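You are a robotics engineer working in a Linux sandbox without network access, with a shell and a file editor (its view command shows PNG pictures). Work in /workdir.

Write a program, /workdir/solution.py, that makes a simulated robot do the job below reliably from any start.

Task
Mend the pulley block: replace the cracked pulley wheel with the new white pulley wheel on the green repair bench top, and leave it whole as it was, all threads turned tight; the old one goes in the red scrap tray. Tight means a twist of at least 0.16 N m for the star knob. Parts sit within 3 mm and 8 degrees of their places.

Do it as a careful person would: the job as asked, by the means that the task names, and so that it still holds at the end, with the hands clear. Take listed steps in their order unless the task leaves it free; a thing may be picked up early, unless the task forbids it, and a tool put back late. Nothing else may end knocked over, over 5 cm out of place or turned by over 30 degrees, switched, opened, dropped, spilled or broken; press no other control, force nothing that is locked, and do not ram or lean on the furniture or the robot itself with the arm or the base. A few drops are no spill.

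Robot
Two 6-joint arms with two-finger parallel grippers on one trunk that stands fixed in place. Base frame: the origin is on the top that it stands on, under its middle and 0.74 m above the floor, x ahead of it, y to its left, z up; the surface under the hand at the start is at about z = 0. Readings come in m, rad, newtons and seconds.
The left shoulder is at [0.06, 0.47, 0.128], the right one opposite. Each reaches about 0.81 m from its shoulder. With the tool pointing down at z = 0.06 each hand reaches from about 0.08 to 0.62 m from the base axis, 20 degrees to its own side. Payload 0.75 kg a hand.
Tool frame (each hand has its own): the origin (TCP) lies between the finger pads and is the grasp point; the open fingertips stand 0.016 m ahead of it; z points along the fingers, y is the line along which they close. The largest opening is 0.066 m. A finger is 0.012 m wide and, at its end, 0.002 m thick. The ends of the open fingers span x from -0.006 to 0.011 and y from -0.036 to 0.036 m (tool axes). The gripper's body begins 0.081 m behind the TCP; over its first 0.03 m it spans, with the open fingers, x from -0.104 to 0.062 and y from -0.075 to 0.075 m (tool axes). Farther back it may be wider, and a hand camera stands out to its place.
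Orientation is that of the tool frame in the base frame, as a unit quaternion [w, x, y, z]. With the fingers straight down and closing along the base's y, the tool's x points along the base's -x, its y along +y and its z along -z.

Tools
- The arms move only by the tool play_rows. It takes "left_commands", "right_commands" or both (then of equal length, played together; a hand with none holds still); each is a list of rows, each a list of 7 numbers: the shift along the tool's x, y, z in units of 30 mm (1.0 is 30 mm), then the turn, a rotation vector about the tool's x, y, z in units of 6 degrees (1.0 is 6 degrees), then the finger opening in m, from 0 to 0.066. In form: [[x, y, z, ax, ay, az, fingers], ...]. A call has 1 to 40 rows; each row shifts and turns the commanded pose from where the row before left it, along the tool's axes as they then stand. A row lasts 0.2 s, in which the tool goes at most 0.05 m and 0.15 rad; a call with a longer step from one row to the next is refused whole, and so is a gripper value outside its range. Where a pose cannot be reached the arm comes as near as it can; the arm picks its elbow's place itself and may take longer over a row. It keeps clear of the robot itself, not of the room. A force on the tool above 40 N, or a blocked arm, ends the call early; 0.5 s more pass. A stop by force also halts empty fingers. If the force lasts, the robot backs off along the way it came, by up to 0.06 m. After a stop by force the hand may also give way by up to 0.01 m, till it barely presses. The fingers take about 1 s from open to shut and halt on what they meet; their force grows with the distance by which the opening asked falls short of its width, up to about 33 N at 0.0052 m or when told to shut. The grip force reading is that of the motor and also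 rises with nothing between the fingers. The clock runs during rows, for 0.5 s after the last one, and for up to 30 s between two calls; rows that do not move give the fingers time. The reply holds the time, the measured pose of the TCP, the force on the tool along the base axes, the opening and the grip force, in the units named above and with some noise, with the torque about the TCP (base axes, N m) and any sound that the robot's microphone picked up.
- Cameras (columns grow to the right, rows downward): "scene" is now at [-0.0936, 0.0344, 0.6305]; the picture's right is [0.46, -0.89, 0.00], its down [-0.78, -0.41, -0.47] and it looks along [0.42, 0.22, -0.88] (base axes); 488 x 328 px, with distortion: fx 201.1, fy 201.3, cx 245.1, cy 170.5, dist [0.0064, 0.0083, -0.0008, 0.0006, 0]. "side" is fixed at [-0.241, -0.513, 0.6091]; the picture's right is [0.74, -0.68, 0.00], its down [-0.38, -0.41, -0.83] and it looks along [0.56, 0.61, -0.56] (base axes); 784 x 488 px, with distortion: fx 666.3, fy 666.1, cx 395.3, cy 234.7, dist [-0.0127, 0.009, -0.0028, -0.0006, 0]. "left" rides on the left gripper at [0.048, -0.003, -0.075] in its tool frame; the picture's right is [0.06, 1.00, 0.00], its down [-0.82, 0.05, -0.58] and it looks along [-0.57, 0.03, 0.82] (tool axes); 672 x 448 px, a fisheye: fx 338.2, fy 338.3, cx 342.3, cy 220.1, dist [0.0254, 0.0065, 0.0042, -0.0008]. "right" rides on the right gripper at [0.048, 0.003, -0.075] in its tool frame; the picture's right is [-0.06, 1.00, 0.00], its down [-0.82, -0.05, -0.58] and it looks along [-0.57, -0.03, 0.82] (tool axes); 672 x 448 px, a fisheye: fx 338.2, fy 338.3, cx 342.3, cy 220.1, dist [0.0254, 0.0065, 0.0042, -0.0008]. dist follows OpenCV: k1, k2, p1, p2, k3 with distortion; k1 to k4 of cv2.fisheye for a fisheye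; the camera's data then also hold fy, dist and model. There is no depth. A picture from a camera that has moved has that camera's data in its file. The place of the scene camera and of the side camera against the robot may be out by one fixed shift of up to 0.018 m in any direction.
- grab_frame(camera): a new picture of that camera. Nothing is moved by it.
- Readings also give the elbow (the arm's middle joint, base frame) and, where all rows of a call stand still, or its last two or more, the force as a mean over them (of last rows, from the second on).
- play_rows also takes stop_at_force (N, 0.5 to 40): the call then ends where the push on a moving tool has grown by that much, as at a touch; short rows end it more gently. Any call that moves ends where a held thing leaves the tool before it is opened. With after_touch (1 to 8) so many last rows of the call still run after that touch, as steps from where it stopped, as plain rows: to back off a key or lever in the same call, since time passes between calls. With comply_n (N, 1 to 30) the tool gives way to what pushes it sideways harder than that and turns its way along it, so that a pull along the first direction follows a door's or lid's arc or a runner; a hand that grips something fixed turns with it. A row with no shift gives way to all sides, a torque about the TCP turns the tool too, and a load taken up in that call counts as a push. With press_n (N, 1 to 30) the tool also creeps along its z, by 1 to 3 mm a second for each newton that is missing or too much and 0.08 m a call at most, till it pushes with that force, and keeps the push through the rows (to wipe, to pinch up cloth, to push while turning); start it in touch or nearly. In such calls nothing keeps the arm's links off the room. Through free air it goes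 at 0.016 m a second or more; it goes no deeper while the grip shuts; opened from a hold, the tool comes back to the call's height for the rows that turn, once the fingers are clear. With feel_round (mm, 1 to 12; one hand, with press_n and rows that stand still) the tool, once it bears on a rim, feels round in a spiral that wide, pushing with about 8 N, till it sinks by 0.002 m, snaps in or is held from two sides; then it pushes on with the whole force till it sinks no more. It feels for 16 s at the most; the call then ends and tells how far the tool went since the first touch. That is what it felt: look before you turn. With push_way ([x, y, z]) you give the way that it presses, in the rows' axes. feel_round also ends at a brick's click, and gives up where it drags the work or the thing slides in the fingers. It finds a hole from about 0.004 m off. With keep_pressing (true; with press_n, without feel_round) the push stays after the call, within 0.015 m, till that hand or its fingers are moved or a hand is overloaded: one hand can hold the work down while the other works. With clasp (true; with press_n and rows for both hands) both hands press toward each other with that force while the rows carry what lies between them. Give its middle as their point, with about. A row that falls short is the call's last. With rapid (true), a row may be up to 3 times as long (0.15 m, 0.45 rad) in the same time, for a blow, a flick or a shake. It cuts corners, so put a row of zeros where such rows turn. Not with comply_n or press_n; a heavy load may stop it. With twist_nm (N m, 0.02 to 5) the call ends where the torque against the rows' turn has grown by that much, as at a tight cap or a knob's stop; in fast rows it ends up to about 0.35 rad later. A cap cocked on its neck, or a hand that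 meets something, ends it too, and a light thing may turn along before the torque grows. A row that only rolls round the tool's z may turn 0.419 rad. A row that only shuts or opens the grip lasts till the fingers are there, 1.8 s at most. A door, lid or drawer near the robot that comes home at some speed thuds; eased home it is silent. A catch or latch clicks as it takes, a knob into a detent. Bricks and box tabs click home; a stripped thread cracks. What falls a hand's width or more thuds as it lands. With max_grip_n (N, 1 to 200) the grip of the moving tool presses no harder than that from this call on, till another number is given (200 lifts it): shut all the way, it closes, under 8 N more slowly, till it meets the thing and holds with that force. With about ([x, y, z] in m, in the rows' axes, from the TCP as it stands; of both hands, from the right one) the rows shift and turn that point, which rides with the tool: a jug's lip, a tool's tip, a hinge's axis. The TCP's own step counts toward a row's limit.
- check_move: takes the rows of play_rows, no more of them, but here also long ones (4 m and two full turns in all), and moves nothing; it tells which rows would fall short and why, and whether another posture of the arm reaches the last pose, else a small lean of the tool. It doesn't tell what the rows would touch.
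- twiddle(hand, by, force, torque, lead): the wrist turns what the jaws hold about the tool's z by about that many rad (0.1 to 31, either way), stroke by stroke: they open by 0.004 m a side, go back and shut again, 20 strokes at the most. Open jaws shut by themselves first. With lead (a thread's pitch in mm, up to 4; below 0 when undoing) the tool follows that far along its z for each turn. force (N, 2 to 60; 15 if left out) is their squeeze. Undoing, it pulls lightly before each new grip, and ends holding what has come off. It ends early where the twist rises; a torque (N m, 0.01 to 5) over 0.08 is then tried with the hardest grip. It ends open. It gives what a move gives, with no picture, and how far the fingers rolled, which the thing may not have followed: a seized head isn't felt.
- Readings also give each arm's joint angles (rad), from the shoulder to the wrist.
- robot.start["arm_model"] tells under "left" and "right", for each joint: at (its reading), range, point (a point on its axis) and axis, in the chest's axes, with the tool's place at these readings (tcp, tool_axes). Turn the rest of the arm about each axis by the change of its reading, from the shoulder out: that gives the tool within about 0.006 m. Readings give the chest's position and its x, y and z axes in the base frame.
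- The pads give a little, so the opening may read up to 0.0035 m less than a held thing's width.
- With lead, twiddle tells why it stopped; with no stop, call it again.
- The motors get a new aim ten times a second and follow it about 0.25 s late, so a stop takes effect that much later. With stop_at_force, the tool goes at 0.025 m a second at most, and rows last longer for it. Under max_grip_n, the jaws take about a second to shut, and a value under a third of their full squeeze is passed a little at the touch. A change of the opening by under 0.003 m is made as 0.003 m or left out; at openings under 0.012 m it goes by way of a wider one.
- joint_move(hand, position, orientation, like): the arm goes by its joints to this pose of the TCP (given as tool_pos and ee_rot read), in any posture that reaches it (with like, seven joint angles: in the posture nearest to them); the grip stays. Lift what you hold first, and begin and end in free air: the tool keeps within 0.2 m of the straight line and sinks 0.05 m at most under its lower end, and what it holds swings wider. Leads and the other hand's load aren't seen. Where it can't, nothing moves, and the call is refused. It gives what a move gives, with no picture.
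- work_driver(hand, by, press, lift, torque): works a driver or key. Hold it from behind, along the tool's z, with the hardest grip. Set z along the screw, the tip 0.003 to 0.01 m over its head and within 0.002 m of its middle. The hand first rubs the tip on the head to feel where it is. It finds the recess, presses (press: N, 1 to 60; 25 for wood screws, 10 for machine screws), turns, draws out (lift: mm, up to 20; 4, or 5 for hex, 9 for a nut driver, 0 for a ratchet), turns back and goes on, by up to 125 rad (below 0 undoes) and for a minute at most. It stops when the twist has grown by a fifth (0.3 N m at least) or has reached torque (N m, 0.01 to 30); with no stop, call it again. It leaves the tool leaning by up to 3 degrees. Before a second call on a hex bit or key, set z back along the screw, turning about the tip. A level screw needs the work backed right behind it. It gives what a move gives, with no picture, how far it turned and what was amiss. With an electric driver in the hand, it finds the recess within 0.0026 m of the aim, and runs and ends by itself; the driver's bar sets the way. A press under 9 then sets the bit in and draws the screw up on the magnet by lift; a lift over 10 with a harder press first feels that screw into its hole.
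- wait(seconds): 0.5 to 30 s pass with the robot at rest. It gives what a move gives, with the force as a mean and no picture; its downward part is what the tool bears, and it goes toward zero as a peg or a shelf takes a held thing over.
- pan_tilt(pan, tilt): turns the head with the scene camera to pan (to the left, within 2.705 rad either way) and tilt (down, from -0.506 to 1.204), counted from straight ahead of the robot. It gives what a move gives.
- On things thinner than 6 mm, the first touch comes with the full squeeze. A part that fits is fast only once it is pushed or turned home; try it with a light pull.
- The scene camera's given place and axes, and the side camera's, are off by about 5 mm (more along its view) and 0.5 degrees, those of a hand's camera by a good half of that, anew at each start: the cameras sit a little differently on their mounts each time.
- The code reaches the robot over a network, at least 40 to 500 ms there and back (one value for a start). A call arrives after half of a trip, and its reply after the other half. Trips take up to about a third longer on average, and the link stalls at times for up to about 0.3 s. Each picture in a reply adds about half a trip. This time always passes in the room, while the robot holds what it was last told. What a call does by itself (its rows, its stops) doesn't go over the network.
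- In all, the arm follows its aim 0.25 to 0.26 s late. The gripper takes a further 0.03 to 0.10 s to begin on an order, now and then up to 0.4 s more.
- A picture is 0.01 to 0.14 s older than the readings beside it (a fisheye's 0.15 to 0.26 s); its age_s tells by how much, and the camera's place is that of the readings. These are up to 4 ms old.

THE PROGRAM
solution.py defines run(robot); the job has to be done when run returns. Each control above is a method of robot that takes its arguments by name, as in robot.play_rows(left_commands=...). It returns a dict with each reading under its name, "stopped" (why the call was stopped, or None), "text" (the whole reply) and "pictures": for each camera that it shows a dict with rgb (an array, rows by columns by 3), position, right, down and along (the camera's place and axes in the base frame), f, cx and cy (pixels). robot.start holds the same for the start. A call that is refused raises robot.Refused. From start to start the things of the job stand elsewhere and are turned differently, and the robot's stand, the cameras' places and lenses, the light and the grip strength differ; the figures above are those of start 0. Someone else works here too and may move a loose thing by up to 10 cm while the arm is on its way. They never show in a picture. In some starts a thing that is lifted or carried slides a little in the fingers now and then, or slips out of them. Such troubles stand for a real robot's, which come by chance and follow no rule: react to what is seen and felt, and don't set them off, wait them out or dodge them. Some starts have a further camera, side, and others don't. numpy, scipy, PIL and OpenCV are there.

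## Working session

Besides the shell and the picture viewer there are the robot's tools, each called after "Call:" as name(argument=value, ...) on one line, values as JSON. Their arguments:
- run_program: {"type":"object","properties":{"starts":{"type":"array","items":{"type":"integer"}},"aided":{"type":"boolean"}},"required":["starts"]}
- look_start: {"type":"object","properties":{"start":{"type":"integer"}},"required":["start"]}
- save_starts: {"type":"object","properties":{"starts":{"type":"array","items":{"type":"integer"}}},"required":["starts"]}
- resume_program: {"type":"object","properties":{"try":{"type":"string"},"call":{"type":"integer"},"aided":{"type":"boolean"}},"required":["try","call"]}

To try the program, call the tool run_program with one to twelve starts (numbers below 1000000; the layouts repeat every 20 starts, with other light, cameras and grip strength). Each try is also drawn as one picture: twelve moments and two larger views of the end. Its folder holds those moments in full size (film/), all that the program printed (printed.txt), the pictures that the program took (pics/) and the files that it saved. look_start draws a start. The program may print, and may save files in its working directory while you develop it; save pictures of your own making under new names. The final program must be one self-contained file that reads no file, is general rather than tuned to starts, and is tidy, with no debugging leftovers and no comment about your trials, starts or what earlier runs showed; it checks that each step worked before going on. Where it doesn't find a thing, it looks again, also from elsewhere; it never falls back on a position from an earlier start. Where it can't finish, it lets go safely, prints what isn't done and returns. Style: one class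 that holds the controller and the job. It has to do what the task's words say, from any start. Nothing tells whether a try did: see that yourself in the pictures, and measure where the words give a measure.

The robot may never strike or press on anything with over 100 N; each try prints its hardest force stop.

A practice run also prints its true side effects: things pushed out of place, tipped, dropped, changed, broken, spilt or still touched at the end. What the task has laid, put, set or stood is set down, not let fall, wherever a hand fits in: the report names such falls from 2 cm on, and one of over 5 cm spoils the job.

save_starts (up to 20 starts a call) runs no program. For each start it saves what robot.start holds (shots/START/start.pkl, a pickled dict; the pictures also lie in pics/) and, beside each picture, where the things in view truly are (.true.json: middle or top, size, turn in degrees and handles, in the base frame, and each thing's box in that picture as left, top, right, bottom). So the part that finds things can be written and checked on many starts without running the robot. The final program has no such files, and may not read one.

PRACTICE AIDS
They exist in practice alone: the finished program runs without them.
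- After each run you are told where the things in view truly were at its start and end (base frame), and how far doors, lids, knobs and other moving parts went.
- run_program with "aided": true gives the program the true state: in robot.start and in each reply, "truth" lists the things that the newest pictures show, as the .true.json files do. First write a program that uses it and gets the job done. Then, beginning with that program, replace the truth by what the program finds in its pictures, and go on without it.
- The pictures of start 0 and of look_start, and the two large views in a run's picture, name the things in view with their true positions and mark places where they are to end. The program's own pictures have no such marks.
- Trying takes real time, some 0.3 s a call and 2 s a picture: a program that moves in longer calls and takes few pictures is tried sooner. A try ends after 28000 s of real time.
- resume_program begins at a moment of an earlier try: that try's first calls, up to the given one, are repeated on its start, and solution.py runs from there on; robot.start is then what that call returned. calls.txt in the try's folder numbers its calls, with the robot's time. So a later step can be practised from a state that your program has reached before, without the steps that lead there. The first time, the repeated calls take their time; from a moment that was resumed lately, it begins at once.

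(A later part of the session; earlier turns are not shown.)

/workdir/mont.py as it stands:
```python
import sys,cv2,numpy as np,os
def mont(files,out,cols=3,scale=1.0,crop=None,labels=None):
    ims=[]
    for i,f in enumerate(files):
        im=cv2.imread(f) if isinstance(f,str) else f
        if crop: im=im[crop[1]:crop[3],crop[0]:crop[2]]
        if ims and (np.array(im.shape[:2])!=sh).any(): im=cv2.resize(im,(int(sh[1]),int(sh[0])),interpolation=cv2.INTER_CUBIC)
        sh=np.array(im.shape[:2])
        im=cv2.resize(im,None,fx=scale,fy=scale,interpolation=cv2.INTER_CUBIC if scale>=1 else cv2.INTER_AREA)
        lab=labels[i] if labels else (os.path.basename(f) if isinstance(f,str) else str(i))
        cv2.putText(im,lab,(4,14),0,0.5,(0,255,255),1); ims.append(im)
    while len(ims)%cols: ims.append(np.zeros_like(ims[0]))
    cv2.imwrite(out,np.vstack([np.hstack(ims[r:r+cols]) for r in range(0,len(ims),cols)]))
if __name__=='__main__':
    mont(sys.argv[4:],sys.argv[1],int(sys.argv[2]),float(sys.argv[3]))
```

Call:
run_program(starts=[60,61,62,63,64,65,66,67,68,69])

```text
start 60: the program ran to its end; ended at 734 s after 369 calls; force stops 0; side effects: none; picture: runs/023_start60/film.png
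truly, at the start (base frame, m): white pulley wheel middle [0.25, 0.101, 0.037], turned -90.0 degrees; white pulley wheel middle [0.175, 0.279, 0.009], turned 71.0 degrees; cover plate middle [0.25, 0.058, 0.058], turned -90.0 degrees; thick washer middle [0.25, 0.101, 0.066], turned -90.0 degrees; thick washer middle [0.25, 0.015, 0.066], turned -90.0 degrees; star knob middle [0.25, 0.101, 0.084], turned -90.0 degrees; star knob middle [0.25, 0.015, 0.084], turned -90.0 degrees; cracked pulley wheel middle [0.25, 0.015, 0.037], turned -90.0 degrees; red scrap tray top [0.174, -0.145, 0.004], turned -79.0 degrees; pulley leaflet middle [0.513, -0.055, 0.133], turned -86.0 degrees; axle plate middle [0.25, 0.058, 0.047], turned -90.0 degrees; red scrap tray middle [0.174, -0.145, 0.016], turned -79.0 degrees; tap body middle [0.318, -0.312, 0.032], turned -90.0 degrees; valve stem middle [0.23, -0.287, 0.041], turned -90.0 degrees; valve stem middle [0.23, -0.332, 0.041], turned -90.0 degrees; black gasket middle [0.23, -0.374, 0.039], turned -90.0 degrees
truly, at the end (base frame, m): white pulley wheel middle [0.25, 0.101, 0.037], turned -90.0 degrees; white pulley wheel middle [0.249, 0.015, 0.037], turned 41.0 degrees; cover plate middle [0.25, 0.058, 0.058], turned -90.0 degrees; thick washer middle [0.25, 0.1, 0.066], turned -91.0 degrees; thick washer middle [0.25, 0.015, 0.066], turned -90.0 degrees; star knob middle [0.25, 0.101, 0.084], turned 92.0 degrees; star knob middle [0.25, 0.015, 0.084], turned 146.0 degrees; cracked pulley wheel middle [0.174, -0.144, 0.013], turned -105.0 degrees; red scrap tray top [0.174, -0.144, 0.004], turned -79.0 degrees; black gasket middle [0.23, -0.416, 0.039], turned -90.0 degrees; black gasket middle [0.23, -0.374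, 0.039], turned -90.0 degrees; tap body middle [0.318, -0.392, 0.032], turned -90.0 degrees; valve stem middle [0.23, -0.332, 0.041], turned -90.0 degrees; tap body middle [0.318, -0.312, 0.032], turned -90.0 degrees; valve stem middle [0.23, -0.287, 0.041], turned -90.0 degrees; red scrap tray middle [0.174, -0.144, 0.016], turned -79.0 degrees
truly, parts that move: yellow welcome box lid flap turns from 90 (shut) to 0 (open) degrees: 0 at the start, 0 to 0 on the way, 0 at the end

start 61: the program ran to its end; ended at 716 s after 362 calls; force stops 0; side effects: none; picture: runs/023_start61/film.png
truly, at the start (base frame, m): white pulley wheel middle [0.25, 0.1, 0.037], turned -90.0 degrees; white pulley wheel middle [0.351, 0.064, 0.009], turned 30.0 degrees; cover plate middle [0.25, 0.057, 0.058], turned -90.0 degrees; thick washer middle [0.25, 0.1, 0.066], turned -90.0 degrees; thick washer middle [0.25, 0.014, 0.066], turned -90.0 degrees; star knob middle [0.25, 0.1, 0.084], turned -90.0 degrees; star knob middle [0.25, 0.014, 0.084], turned -90.0 degrees; cracked pulley wheel middle [0.25, 0.015, 0.037], turned -90.0 degrees; red scrap tray top [0.135, -0.131, 0.004], turned -85.0 degrees; axle plate middle [0.25, 0.057, 0.047], turned -90.0 degrees; pulley leaflet middle [0.559, -0.046, 0.133], turned -76.0 degrees; tap body middle [0.318, -0.312, 0.032], turned -90.0 degrees; valve stem middle [0.23, -0.288, 0.041], turned -90.0 degrees; red scrap tray middle [0.135, -0.131, 0.016], turned -85.0 degrees; valve stem middle [0.23, -0.333, 0.041], turned -90.0 degrees; black gasket middle [0.23, -0.374, 0.039], turned -90.0 degrees
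truly, at the end (base frame, m): white pulley wheel middle [0.25, 0.101, 0.037], turned -90.0 degrees; white pulley wheel middle [0.25, 0.014, 0.037], turned 15.0 degrees; cover plate middle [0.25, 0.057, 0.058], turned -90.0 degrees; thick washer middle [0.251, 0.1, 0.066], turned -91.0 degrees; thick washer middle [0.25, 0.014, 0.066], turned -60.0 degrees; star knob middle [0.25, 0.101, 0.084], turned 97.0 degrees; star knob middle [0.25, 0.015, 0.084], turned -30.0 degrees; cracked pulley wheel middle [0.133, -0.13, 0.013], turned -105.0 degrees; red scrap tray top [0.135, -0.131, 0.004], turned -85.0 degrees; black gasket middle [0.23, -0.374, 0.039], turned -90.0 degrees; black gasket middle [0.23, -0.416, 0.039], turned -90.0 degrees; tap body middle [0.318, -0.392, 0.032], turned -90.0 degrees; valve stem middle [0.23, -0.333, 0.041], turned -90.0 degrees; tap body middle [0.318, -0.312, 0.032], turned -90.0 degrees; valve stem middle [0.23, -0.288, 0.041], turned -90.0 degrees; red scrap tray middle [0.135, -0.131, 0.016], turned -85.0 degrees

start 62: the program ran to its end; ended at 837 s after 375 calls; force stops 0; side effects: none; picture: runs/023_start62/film.png
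truly, at the start (base frame, m): white pulley wheel middle [0.25, 0.101, 0.037], turned -90.0 degrees; white pulley wheel middle [0.154, 0.154, 0.009], turned 176.0 degrees; cover plate middle [0.25, 0.058, 0.058], turned -90.0 degrees; thick washer middle [0.25, 0.101, 0.066], turned -90.0 degrees; thick washer middle [0.25, 0.015, 0.066], turned -90.0 degrees; star knob middle [0.25, 0.101, 0.084], turned -90.0 degrees; star knob middle [0.25, 0.015, 0.084], turned -90.0 degrees; cracked pulley wheel middle [0.25, 0.015, 0.037], turned -90.0 degrees; red scrap tray top [0.134, -0.154, 0.004], turned -87.0 degrees; axle plate middle [0.25, 0.058, 0.047], turned -90.0 degrees; pulley leaflet middle [0.543, 0.145, 0.133], turned -86.0 degrees; tap body middle [0.318, -0.312, 0.032], turned -90.0 degrees; valve stem middle [0.23, -0.287, 0.041], turned -90.0 degrees; red scrap tray middle [0.134, -0.154, 0.016], turned -87.0 degrees; valve stem middle [0.23, -0.332, 0.041], turned -90.0 degrees; black gasket middle [0.23, -0.374, 0.039], turned -90.0 degrees
truly, at the end (base frame, m): white pulley wheel middle [0.25, 0.101, 0.037], turned -90.0 degrees; white pulley wheel middle [0.25, 0.015, 0.037], turned 146.0 degrees; cover plate middle [0.25, 0.058, 0.058], turned -90.0 degrees; thick washer middle [0.25, 0.101, 0.066], turned -75.0 degrees; thick washer middle [0.25, 0.015, 0.066], turned -74.0 degrees; star knob middle [0.25, 0.101, 0.084], turned 96.0 degrees; star knob middle [0.25, 0.015, 0.084], turned -156.0 degrees; cracked pulley wheel middle [0.132, -0.152, 0.013], turned -105.0 degrees; red scrap tray top [0.131, -0.153, 0.004], turned -87.0 degrees; black gasket middle [0.23, -0.374, 0.039], turned -90.0 degrees; black gasket middle [0.23, -0.416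, 0.039], turned -90.0 degrees; tap body middle [0.318, -0.392, 0.032], turned -90.0 degrees; valve stem middle [0.23, -0.332, 0.041], turned -90.0 degrees; tap body middle [0.318, -0.312, 0.032], turned -90.0 degrees; valve stem middle [0.23, -0.287, 0.041], turned -90.0 degrees; red scrap tray middle [0.131, -0.153, 0.016], turned -87.0 degrees

start 63: the program ran to its end; ended at 821 s after 393 calls; force stops 0; side effects: none; picture: runs/023_start63/film.png
truly, at the start (base frame, m): white pulley wheel middle [0.25, 0.1, 0.037], turned -90.0 degrees; white pulley wheel middle [0.368, 0.028, 0.009], turned 66.0 degrees; cover plate middle [0.25, 0.057, 0.058], turned -90.0 degrees; thick washer middle [0.25, 0.1, 0.066], turned -90.0 degrees; thick washer middle [0.25, 0.014, 0.066], turned -90.0 degrees; star knob middle [0.25, 0.1, 0.084], turned -90.0 degrees; star knob middle [0.25, 0.014, 0.084], turned -90.0 degrees; cracked pulley wheel middle [0.25, 0.015, 0.037], turned -90.0 degrees; red scrap tray top [0.343, -0.144, 0.004], turned -75.0 degrees; axle plate middle [0.25, 0.057, 0.047], turned -90.0 degrees; red scrap tray middle [0.343, -0.144, 0.016], turned -75.0 degrees; valve stem middle [0.23, -0.288, 0.041], turned -90.0 degrees; tap body middle [0.318, -0.312, 0.032], turned -90.0 degrees; pulley leaflet middle [0.556, -0.073, 0.133], turned -97.0 degrees; valve stem middle [0.23, -0.333, 0.041], turned -90.0 degrees; black gasket middle [0.23, -0.374, 0.039], turned -90.0 degrees
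truly, at the end (base frame, m): white pulley wheel middle [0.25, 0.101, 0.037], turned -90.0 degrees; white pulley wheel middle [0.25, 0.014, 0.037], turned 50.0 degrees; cover plate middle [0.25, 0.057, 0.058], turned -90.0 degrees; thick washer middle [0.25, 0.1, 0.066], turned -121.0 degrees; thick washer middle [0.25, 0.015, 0.066], turned -75.0 degrees; star knob middle [0.25, 0.101, 0.084], turned -150.0 degrees; star knob middle [0.25, 0.015, 0.084], turned 146.0 degrees; cracked pulley wheel middle [0.341, -0.144, 0.013], turned -135.0 degrees; red scrap tray top [0.343, -0.144, 0.004], turned -75.0 degrees; black gasket middle [0.23, -0.374, 0.039], turned -90.0 degrees; black gasket middle [0.23, -0.416, 0.039], turned -90.0 degrees; tap body middle [0.318, -0.392, 0.032], turned -90.0 degrees; valve stem middle [0.23, -0.333, 0.041], turned -90.0 degrees; tap body middle [0.318, -0.312, 0.032], turned -90.0 degrees; valve stem middle [0.23, -0.288, 0.041], turned -90.0 degrees; red scrap tray middle [0.343, -0.144, 0.016], turned -75.0 degrees
truly, parts that move: yellow welcome box lid flap turns from 90 (shut) to 0 (open) degrees: 0 at the start, 0 to 0 on the way, 0 at the end
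Trying again, because a knob sits askew in the fingers.

start 64: the program ran to its end; ended at 795 s after 374 calls; force stops 0; side effects: none; picture: runs/023_start64/film.png
truly, at the start (base frame, m): white pulley wheel middle [0.25, 0.05, 0.037], turned -90.0 degrees; white pulley wheel middle [0.231, 0.201, 0.009], turned -165.0 degrees; cover plate middle [0.25, 0.007, 0.058], turned -90.0 degrees; thick washer middle [0.25, 0.05, 0.066], turned -90.0 degrees; thick washer middle [0.25, -0.036, 0.066], turned -90.0 degrees; star knob middle [0.25, 0.05, 0.084], turned -90.0 degrees; star knob middle [0.25, -0.036, 0.084], turned -90.0 degrees; cracked pulley wheel middle [0.25, -0.035, 0.037], turned -90.0 degrees; red scrap tray top [0.32, -0.211, 0.004], turned -119.0 degrees; axle plate middle [0.25, 0.007, 0.047], turned -90.0 degrees; red scrap tray middle [0.32, -0.211, 0.016], turned -119.0 degrees; valve stem middle [0.23, -0.338, 0.041], turned -90.0 degrees; tap body middle [0.318, -0.362, 0.032], turned -90.0 degrees; valve stem middle [0.23, -0.383, 0.041], turned -90.0 degrees; pulley leaflet middle [0.622, 0.015, 0.133], turned -89.0 degrees; black gasket middle [0.23, -0.424, 0.039], turned -90.0 degrees
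truly, at the end (base frame, m): white pulley wheel middle [0.25, 0.05, 0.037], turned -90.0 degrees; white pulley wheel middle [0.249, -0.035, 0.037], turned 167.0 degrees; cover plate middle [0.251, 0.008, 0.058], turned -90.0 degrees; thick washer middle [0.251, 0.051, 0.066], turned -106.0 degrees; thick washer middle [0.25, -0.035, 0.066], turned -91.0 degrees; star knob middle [0.25, 0.051, 0.084], turned -152.0 degrees; star knob middle [0.25, -0.035, 0.084], turned 144.0 degrees; cracked pulley wheel middle [0.32, -0.212, 0.013], turned -135.0 degrees; red scrap tray top [0.32, -0.211, 0.004], turned -119.0 degrees; black gasket middle [0.23, -0.424, 0.039], turned -90.0 degrees; valve stem middle [0.23, -0.383, 0.041], turned -90.0 degrees; tap body middle [0.318, -0.362, 0.032], turned -90.0 degrees; valve stem middle [0.23, -0.338, 0.041], turned -90.0 degrees; tap body middle [0.318, -0.442, 0.032], turned -90.0 degrees; black gasket middle [0.23, -0.466, 0.039], turned -90.0 degrees; red scrap tray middle [0.32, -0.211, 0.016], turned -119.0 degrees
truly, parts that move: yellow welcome box lid flap turns from 90 (shut) to 0 (open) degrees: 0 at the start, 0 to 0 on the way, 0 at the end

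start 65: the program ran to its end; ended at 775 s after 400 calls; force stops 0; side effects: none; picture: runs/023_start65/film.png
truly, at the start (base frame, m): white pulley wheel middle [0.25, 0.101, 0.037], turned -90.0 degrees; white pulley wheel middle [0.085, 0.223, 0.009], turned 138.0 degrees; cover plate middle [0.25, 0.058, 0.058], turned -90.0 degrees; thick washer middle [0.25, 0.101, 0.066], turned -90.0 degrees; thick washer middle [0.25, 0.015, 0.066], turned -90.0 degrees; star knob middle [0.25, 0.101, 0.084], turned -90.0 degrees; star knob middle [0.25, 0.015, 0.084], turned -90.0 degrees; cracked pulley wheel middle [0.25, 0.015, 0.037], turned -90.0 degrees; red scrap tray top [0.22, -0.137, 0.004], turned -97.0 degrees; pulley leaflet middle [0.478, 0.07, 0.133], turned -80.0 degrees; axle plate middle [0.25, 0.058, 0.047], turned -90.0 degrees; red scrap tray middle [0.22, -0.137, 0.016], turned -97.0 degrees; tap body middle [0.318, -0.312, 0.032], turned -90.0 degrees; valve stem middle [0.23, -0.287, 0.041], turned -90.0 degrees; valve stem middle [0.23, -0.332, 0.041], turned -90.0 degrees; black gasket middle [0.23, -0.374, 0.039], turned -90.0 degrees
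truly, at the end (base frame, m): white pulley wheel middle [0.251, 0.101, 0.037], turned -90.0 degrees; white pulley wheel middle [0.25, 0.014, 0.037], turned 138.0 degrees; cover plate middle [0.25, 0.058, 0.058], turned -90.0 degrees; thick washer middle [0.251, 0.101, 0.066], turned -91.0 degrees; thick washer middle [0.25, 0.015, 0.066], turned -121.0 degrees; star knob middle [0.25, 0.101, 0.084], turned 155.0 degrees; star knob middle [0.25, 0.015, 0.084], turned 149.0 degrees; cracked pulley wheel middle [0.22, -0.138, 0.013], turned -120.0 degrees; red scrap tray top [0.22, -0.137, 0.004], turned -97.0 degrees; black gasket middle [0.23, -0.416, 0.039], turned -90.0 degrees; black gasket middle [0.23, -0.374, 0.039], turned -90.0 degrees; tap body middle [0.318, -0.392, 0.032], turned -90.0 degrees; valve stem middle [0.23, -0.332, 0.041], turned -90.0 degrees; tap body middle [0.318, -0.312, 0.032], turned -90.0 degrees; valve stem middle [0.23, -0.287, 0.041], turned -90.0 degrees; red scrap tray middle [0.22, -0.137, 0.016], turned -97.0 degrees

start 66: the program ran to its end; ended at 711 s after 392 calls; force stops 0; side effects: none; picture: runs/023_start66/film.png
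truly, at the start (base frame, m): white pulley wheel middle [0.25, 0.101, 0.037], turned -90.0 degrees; white pulley wheel middle [0.338, 0.063, 0.009], turned 82.0 degrees; cover plate middle [0.25, 0.058, 0.058], turned -90.0 degrees; thick washer middle [0.25, 0.101, 0.066], turned -90.0 degrees; thick washer middle [0.25, 0.015, 0.066], turned -90.0 degrees; star knob middle [0.25, 0.101, 0.084], turned -90.0 degrees; star knob middle [0.25, 0.015, 0.084], turned -90.0 degrees; cracked pulley wheel middle [0.25, 0.015, 0.037], turned -90.0 degrees; red scrap tray top [0.382, -0.168, 0.004], turned -90.0 degrees; axle plate middle [0.25, 0.058, 0.047], turned -90.0 degrees; red scrap tray middle [0.382, -0.168, 0.016], turned -90.0 degrees; pulley leaflet middle [0.541, 0.13, 0.133], turned -88.0 degrees; valve stem middle [0.23, -0.287, 0.041], turned -90.0 degrees; tap body middle [0.318, -0.312, 0.032], turned -90.0 degrees; valve stem middle [0.23, -0.332, 0.041], turned -90.0 degrees; black gasket middle [0.23, -0.374, 0.039], turned -90.0 degrees
truly, at the end (base frame, m): white pulley wheel middle [0.25, 0.101, 0.037], turned -90.0 degrees; white pulley wheel middle [0.25, 0.015, 0.037], turned 52.0 degrees; cover plate middle [0.25, 0.058, 0.058], turned -90.0 degrees; thick washer middle [0.25, 0.101, 0.066], turned 15.0 degrees; thick washer middle [0.25, 0.015, 0.066], turned -75.0 degrees; star knob middle [0.25, 0.101, 0.084], turned 90.0 degrees; star knob middle [0.25, 0.015, 0.084], turned 150.0 degrees; cracked pulley wheel middle [0.382, -0.167, 0.013], turned -135.0 degrees; red scrap tray top [0.382, -0.168, 0.004], turned -90.0 degrees; black gasket middle [0.23, -0.416, 0.039], turned -90.0 degrees; black gasket middle [0.23, -0.374, 0.039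], turned -90.0 degrees; tap body middle [0.318, -0.392, 0.032], turned -90.0 degrees; valve stem middle [0.23, -0.332, 0.041], turned -90.0 degrees; tap body middle [0.318, -0.312, 0.032], turned -90.0 degrees; valve stem middle [0.23, -0.287, 0.041], turned -90.0 degrees; red scrap tray middle [0.382, -0.168, 0.016], turned -90.0 degrees
truly, parts that move: yellow welcome box lid flap turns from 90 (shut) to 0 (open) degrees: 0 at the start, 0 to 0 on the way, 0 at the end

start 67: the program ran to its end; ended at 869 s after 431 calls; force stops 0; side effects: none; picture: runs/023_start67/film.png
truly, at the start (base frame, m): white pulley wheel middle [0.25, 0.101, 0.037], turned -90.0 degrees; white pulley wheel middle [0.239, 0.262, 0.009], turned -50.0 degrees; cover plate middle [0.25, 0.058, 0.058], turned -90.0 degrees; thick washer middle [0.25, 0.101, 0.066], turned -90.0 degrees; thick washer middle [0.25, 0.015, 0.066], turned -90.0 degrees; star knob middle [0.25, 0.101, 0.084], turned -90.0 degrees; star knob middle [0.25, 0.015, 0.084], turned -90.0 degrees; cracked pulley wheel middle [0.25, 0.015, 0.037], turned -90.0 degrees; red scrap tray top [0.347, -0.186, 0.004], turned -114.0 degrees; axle plate middle [0.25, 0.058, 0.047], turned -90.0 degrees; pulley leaflet middle [0.517, 0.189, 0.133], turned -94.0 degrees; red scrap tray middle [0.347, -0.186, 0.016], turned -114.0 degrees; tap body middle [0.318, -0.312, 0.032], turned -90.0 degrees; valve stem middle [0.23, -0.287, 0.041], turned -90.0 degrees; valve stem middle [0.23, -0.332, 0.041], turned -90.0 degrees; black gasket middle [0.23, -0.374, 0.039], turned -90.0 degrees
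truly, at the end (base frame, m): white pulley wheel middle [0.25, 0.101, 0.037], turned -90.0 degrees; white pulley wheel middle [0.25, 0.014, 0.037], turned -96.0 degrees; cover plate middle [0.251, 0.057, 0.058], turned -90.0 degrees; thick washer middle [0.251, 0.1, 0.066], turned -90.0 degrees; thick washer middle [0.25, 0.014, 0.066], turned -105.0 degrees; star knob middle [0.412, 0.308, 0.018], turned -86.0 degrees; star knob middle [0.25, 0.014, 0.084], turned 146.0 degrees; cracked pulley wheel middle [0.347, -0.185, 0.013], turned -135.0 degrees; red scrap tray top [0.347, -0.186, 0.004], turned -114.0 degrees; black gasket middle [0.23, -0.416, 0.039], turned -90.0 degrees; black gasket middle [0.23, -0.374, 0.039], turned -90.0 degrees; tap body middle [0.318, -0.392, 0.032], turned -90.0 degrees; valve stem middle [0.23, -0.332, 0.041], turned -90.0 degrees; tap body middle [0.318, -0.312, 0.032], turned -90.0 degrees; valve stem middle [0.23, -0.287, 0.041], turned -90.0 degrees; red scrap tray middle [0.347, -0.186, 0.016], turned -114.0 degrees
truly, parts that move: yellow welcome box lid flap turns from 90 (shut) to 0 (open) degrees: 0 at the start, 0 to 0 on the way, 0 at the end
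Trying again, because the knob slipped out of the fingers.
Trying again, because the knob is nowhere to be seen.
Trying again, because the knob is nowhere to be seen.
Trying again, because the knob is out of reach of the right arm.
Trying again, because the knob is out of reach of the right arm.
Trying again, because the knob is out of reach of the right arm.
Stopped, because that went wrong five times. Not done: fit the knob.

start 68: the program ran to its end; ended at 843 s after 361 calls; force stops 0; side effects: none; picture: runs/023_start68/film.png
truly, at the start (base frame, m): white pulley wheel middle [0.25, 0.15, 0.037], turned -90.0 degrees; white pulley wheel middle [0.288, 0.356, 0.009], turned 81.0 degrees; cover plate middle [0.25, 0.107, 0.058], turned -90.0 degrees; thick washer middle [0.25, 0.15, 0.066], turned -90.0 degrees; thick washer middle [0.25, 0.064, 0.066], turned -90.0 degrees; star knob middle [0.25, 0.15, 0.084], turned -90.0 degrees; star knob middle [0.25, 0.064, 0.084], turned -90.0 degrees; cracked pulley wheel middle [0.25, 0.065, 0.037], turned -90.0 degrees; red scrap tray top [0.149, -0.088, 0.004], turned -117.0 degrees; axle plate middle [0.25, 0.107, 0.047], turned -90.0 degrees; tap body middle [0.318, -0.262, 0.032], turned -90.0 degrees; valve stem middle [0.23, -0.238, 0.041], turned -90.0 degrees; pulley leaflet middle [0.544, 0.09, 0.133], turned -91.0 degrees; red scrap tray middle [0.149, -0.088, 0.016], turned -117.0 degrees; valve stem middle [0.23, -0.283, 0.041], turned -90.0 degrees; tap body middle [0.318, -0.342, 0.032], turned -90.0 degrees
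truly, at the end (base frame, m): white pulley wheel middle [0.25, 0.151, 0.037], turned -90.0 degrees; white pulley wheel middle [0.25, 0.064, 0.037], turned 22.0 degrees; cover plate middle [0.251, 0.107, 0.058], turned -90.0 degrees; thick washer middle [0.251, 0.151, 0.066], turned -120.0 degrees; thick washer middle [0.25, 0.065, 0.066], turned -75.0 degrees; star knob middle [0.25, 0.151, 0.084], turned 157.0 degrees; star knob middle [0.25, 0.065, 0.084], turned 151.0 degrees; cracked pulley wheel middle [0.149, -0.09, 0.013], turned -75.0 degrees; red scrap tray top [0.149, -0.088, 0.004], turned -117.0 degrees; black gasket middle [0.23, -0.366, 0.039], turned -90.0 degrees; black gasket middle [0.23, -0.324, 0.039], turned -90.0 degrees; tap body middle [0.318, -0.342, 0.032], turned -90.0 degrees; valve stem middle [0.23, -0.283, 0.041], turned -90.0 degrees; tap body middle [0.318, -0.262, 0.032], turned -90.0 degrees; valve stem middle [0.23, -0.238, 0.041], turned -90.0 degrees; axle plate middle [0.25, 0.108, 0.047], turned -90.0 degrees

start 69: the program ran to its end; ended at 743 s after 376 calls; force stops 0; side effects: none; picture: runs/023_start69/film.png
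truly, at the start (base frame, m): white pulley wheel middle [0.25, 0.101, 0.037], turned -90.0 degrees; white pulley wheel middle [0.114, 0.336, 0.009], turned -32.0 degrees; cover plate middle [0.25, 0.058, 0.058], turned -90.0 degrees; thick washer middle [0.25, 0.101, 0.066], turned -90.0 degrees; thick washer middle [0.25, 0.015, 0.066], turned -90.0 degrees; star knob middle [0.25, 0.101, 0.084], turned -90.0 degrees; star knob middle [0.25, 0.015, 0.084], turned -90.0 degrees; cracked pulley wheel middle [0.25, 0.015, 0.037], turned -90.0 degrees; red scrap tray top [0.169, -0.146, 0.004], turned -105.0 degrees; axle plate middle [0.25, 0.058, 0.047], turned -90.0 degrees; pulley leaflet middle [0.499, 0.063, 0.133], turned -100.0 degrees; red scrap tray middle [0.169, -0.146, 0.016], turned -105.0 degrees; tap body middle [0.318, -0.312, 0.032], turned -90.0 degrees; valve stem middle [0.23, -0.287, 0.041], turned -90.0 degrees; valve stem middle [0.23, -0.332, 0.041], turned -90.0 degrees; black gasket middle [0.23, -0.374, 0.039], turned -90.0 degrees
truly, at the end (base frame, m): white pulley wheel middle [0.251, 0.101, 0.037], turned -91.0 degrees; white pulley wheel middle [0.25, 0.014, 0.037], turned -62.0 degrees; cover plate middle [0.251, 0.057, 0.058], turned -90.0 degrees; thick washer middle [0.251, 0.1, 0.066], turned -104.0 degrees; thick washer middle [0.25, 0.015, 0.066], turned -83.0 degrees; star knob middle [0.25, 0.101, 0.084], turned 82.0 degrees; star knob middle [0.25, 0.015, 0.084], turned 141.0 degrees; cracked pulley wheel middle [0.169, -0.145, 0.013], turned -105.0 degrees; red scrap tray top [0.169, -0.146, 0.004], turned -105.0 degrees; black gasket middle [0.23, -0.374, 0.039], turned -90.0 degrees; black gasket middle [0.23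, -0.416, 0.039], turned -90.0 degrees; tap body middle [0.318, -0.392, 0.032], turned -90.0 degrees; valve stem middle [0.23, -0.332, 0.041], turned -90.0 degrees; tap body middle [0.318, -0.312, 0.032], turned -90.0 degrees; valve stem middle [0.23, -0.287, 0.041], turned -90.0 degrees; red scrap tray middle [0.169, -0.146, 0.016], turned -105.0 degrees
Trying again, because the washer slipped out of the fingers.
```

View /workdir/runs/023_start67/film.png

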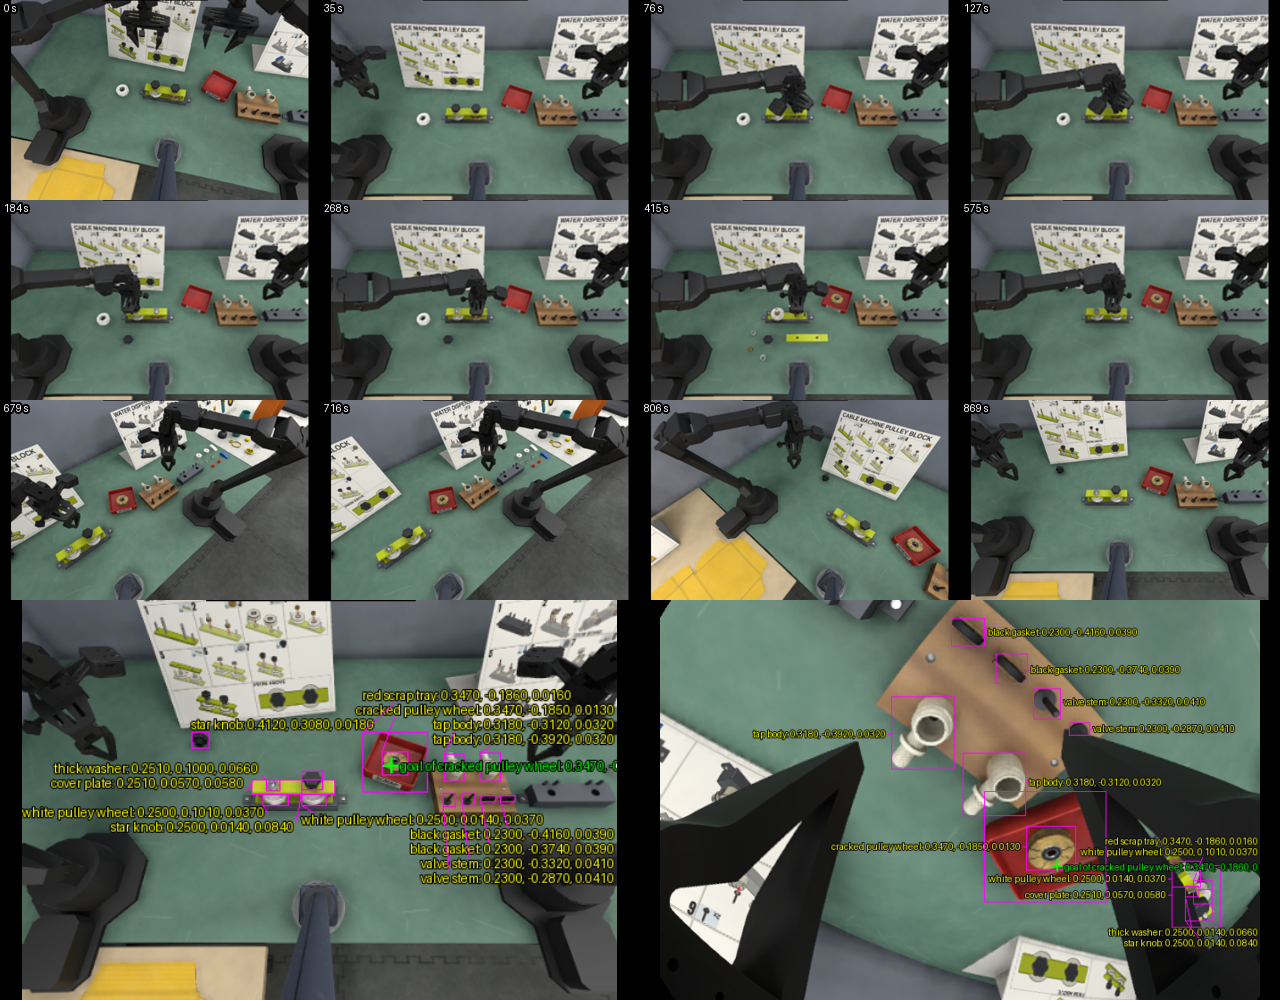

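```bash
cd /workdir; ls runs/023_start67; ls runs/023_start67/pics | grep png | tail -42 | tr '\n' ' '; tail -95 runs/023_start67/calls.txt | awk '{printf "%s:%s:%s ", $1,$2,substr($4,1,4)}'
```

```text
calls.txt
film
film.png
pics
printed.txt
solution.py
377_left.png 379_left.png 381_scene.png 383_left.png 385_scene.png 387_left.png 391_left.png 393_left.png 395_left.png 398_scene.png 400_left.png 402_left.png 404_scene.png 406_scene.png 409_right.png 414_right.png 416_right.png 419_scene.png 421_right.png 423_right.png 425_right.png 427_right.png 429_right.png 431_right.png 434_scene.png 436_right.png 438_right.png 440_right.png 442_right.png 444_right.png 446_scene.png 448_scene.png 450_right.png 452_right.png 454_right.png 456_right.png 458_right.png 461_scene.png 463_right.png 465_right.png 467_right.png 469_right.png 337:676.0:play 338:676.2:grab 339:678.7:pan_ 340:678.9:grab 341:681.7:play 342:681.9:grab 343:683.4:play 344:684.5:play 345:686.3:play 346:686.5:grab 347:690.6:play 348:690.8:grab 349:695.0:play 350:695.2:grab 351:701.0:play 352:702.7:pan_ 353:702.9:grab 354:706.1:play 355:706.4:grab 356:710.5:play 357:710.7:grab 358:712.9:pan_ 359:713.1:grab 360:715.5:pan_ 361:715.7:grab 362:719.6:play 363:724.1:play 364:724.3:grab 365:729.4:play 366:730.5:play 367:731.7:play 368:736.2:play 369:736.4:grab 370:740.7:play 371:740.9:grab 372:746.2:play 373:747.8:pan_ 374:748.0:grab 375:752.2:play 376:752.4:grab 377:754.7:play 378:754.9:grab 379:759.2:play 380:759.4:grab 381:762.6:play 382:762.8:grab 383:767.1:play 384:767.3:grab 385:773.8:play 386:774.0:grab 387:781.1:play 388:782.3:pan_ 389:782.5:grab 390:785.7:play 391:785.9:grab 392:789.8:play 393:790.0:grab 394:793.2:play 395:793.4:grab 396:798.5:play 397:798.7:grab 398:803.7:play 399:803.9:grab 400:806.1:pan_ 401:806.4:grab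 402:808.8:pan_ 403:809.0:grab 404:812.4:play 405:812.6:grab 406:818.1:play 407:818.3:grab 408:821.5:play 409:821.7:grab 410:825.9:play 411:826.1:grab 412:832.6:play 413:832.8:grab 414:838.8:play 415:840.5:pan_ 416:840.7:grab 417:844.0:play 418:844.2:grab 419:848.0:play 420:848.2:grab 421:852.7:play 422:852.9:grab 423:856.1:play 424:856.3:grab 425:857.9:play 426:859.0:play 427:860.1:play 428:861.2:play 429:862.4:play 430:863.5:play 431:869.0:play 
```

```bash
cd /workdir; ls runs/023_start67/pics | grep png | tail -52 | head -14 | tr '\n' ' '; sed -n 305,337p runs/023_start67/calls.txt | awk '{printf "%s:%s:%s ", $1,$2,substr($4,1,4)}'; cd runs/023_start67/pics; f=$(ls *.png | tail -50 | head -9); python3 /workdir/mont.py /workdir/view/a.png 3 0.7 $f
```

```text
301_left.png 306_left.png 313_left.png 319_left.png 321_left.png 329_left.png 368_left.png 370_left.png 372_left.png 375_scene.png 377_left.png 379_left.png 381_scene.png 383_left.png 305:604.6:play 306:608.6:play 307:613.8:play 308:617.7:play 309:622.2:play 310:626.1:play 311:628.2:play 312:629.3:play 313:630.5:play 314:631.6:play 315:632.7:play 316:633.8:play 317:634.9:play 318:636.0:play 319:637.1:play 320:638.2:play 321:639.3:play 322:641.0:play 323:641.2:grab 324:646.8:play 325:647.0:grab 326:651.6:play 327:651.8:grab 328:657.5:play 329:658.8:pan_ 330:659.0:grab 331:662.2:play 332:662.4:grab 333:666.6:play 334:666.8:grab 335:669.1:pan_ 336:669.4:grab 337:676.0:play 
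```

View /workdir/view/a.png

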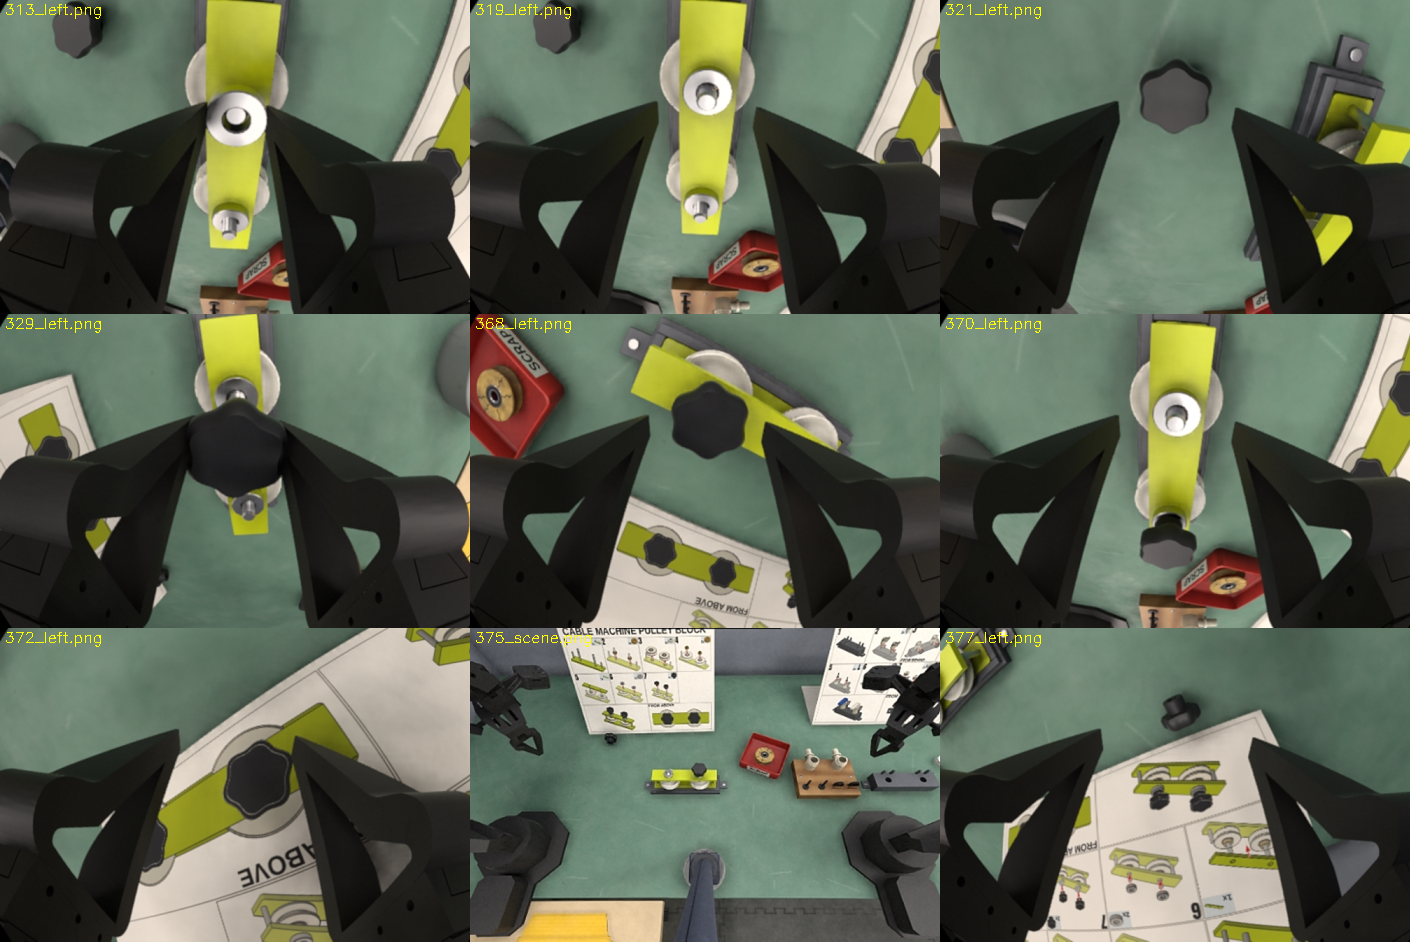

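```bash
cd /workdir; sed -n 66,100p runs/023_start67/calls.txt | awk '{printf "%s:%s:%s ", $1,$2,substr($4,1,4)}'; cd runs/023_start67/pics; ls *.png | sed -n 15,32p | tr '\n' ' '; f=$(ls *.png | sed -n 19,27p); python3 /workdir/mont.py /workdir/view/a.png 3 0.7 $f
```

```text
66:167.3:play 67:171.2:play 68:175.7:play 69:179.7:play 70:184.2:play 71:188.2:play 72:192.8:play 73:197.5:play 74:202.0:play 75:206.1:play 76:210.6:play 77:214.6:play 78:218.9:play 79:222.8:play 80:227.3:play 81:228.4:play 82:229.9:play 83:231.8:play 84:236.9:play 85:238.4:play 86:239.9:play 87:241.1:play 88:243.6:play 89:243.8:grab 90:247.9:play 91:248.1:grab 92:254.5:play 93:254.7:grab 94:258.3:play 95:258.5:grab 96:259.8:play 97:260.9:play 98:262.5:play 99:263.6:play 100:264.7:play 032_left.png 034_left.png 070_left.png 077_left.png 079_left.png 116_left.png 118_left.png 121_left.png 123_left.png 136_left.png 143_left.png 145_left.png 151_left.png 158_left.png 160_left.png 169_left.png 175_left.png 178_left.png 
```

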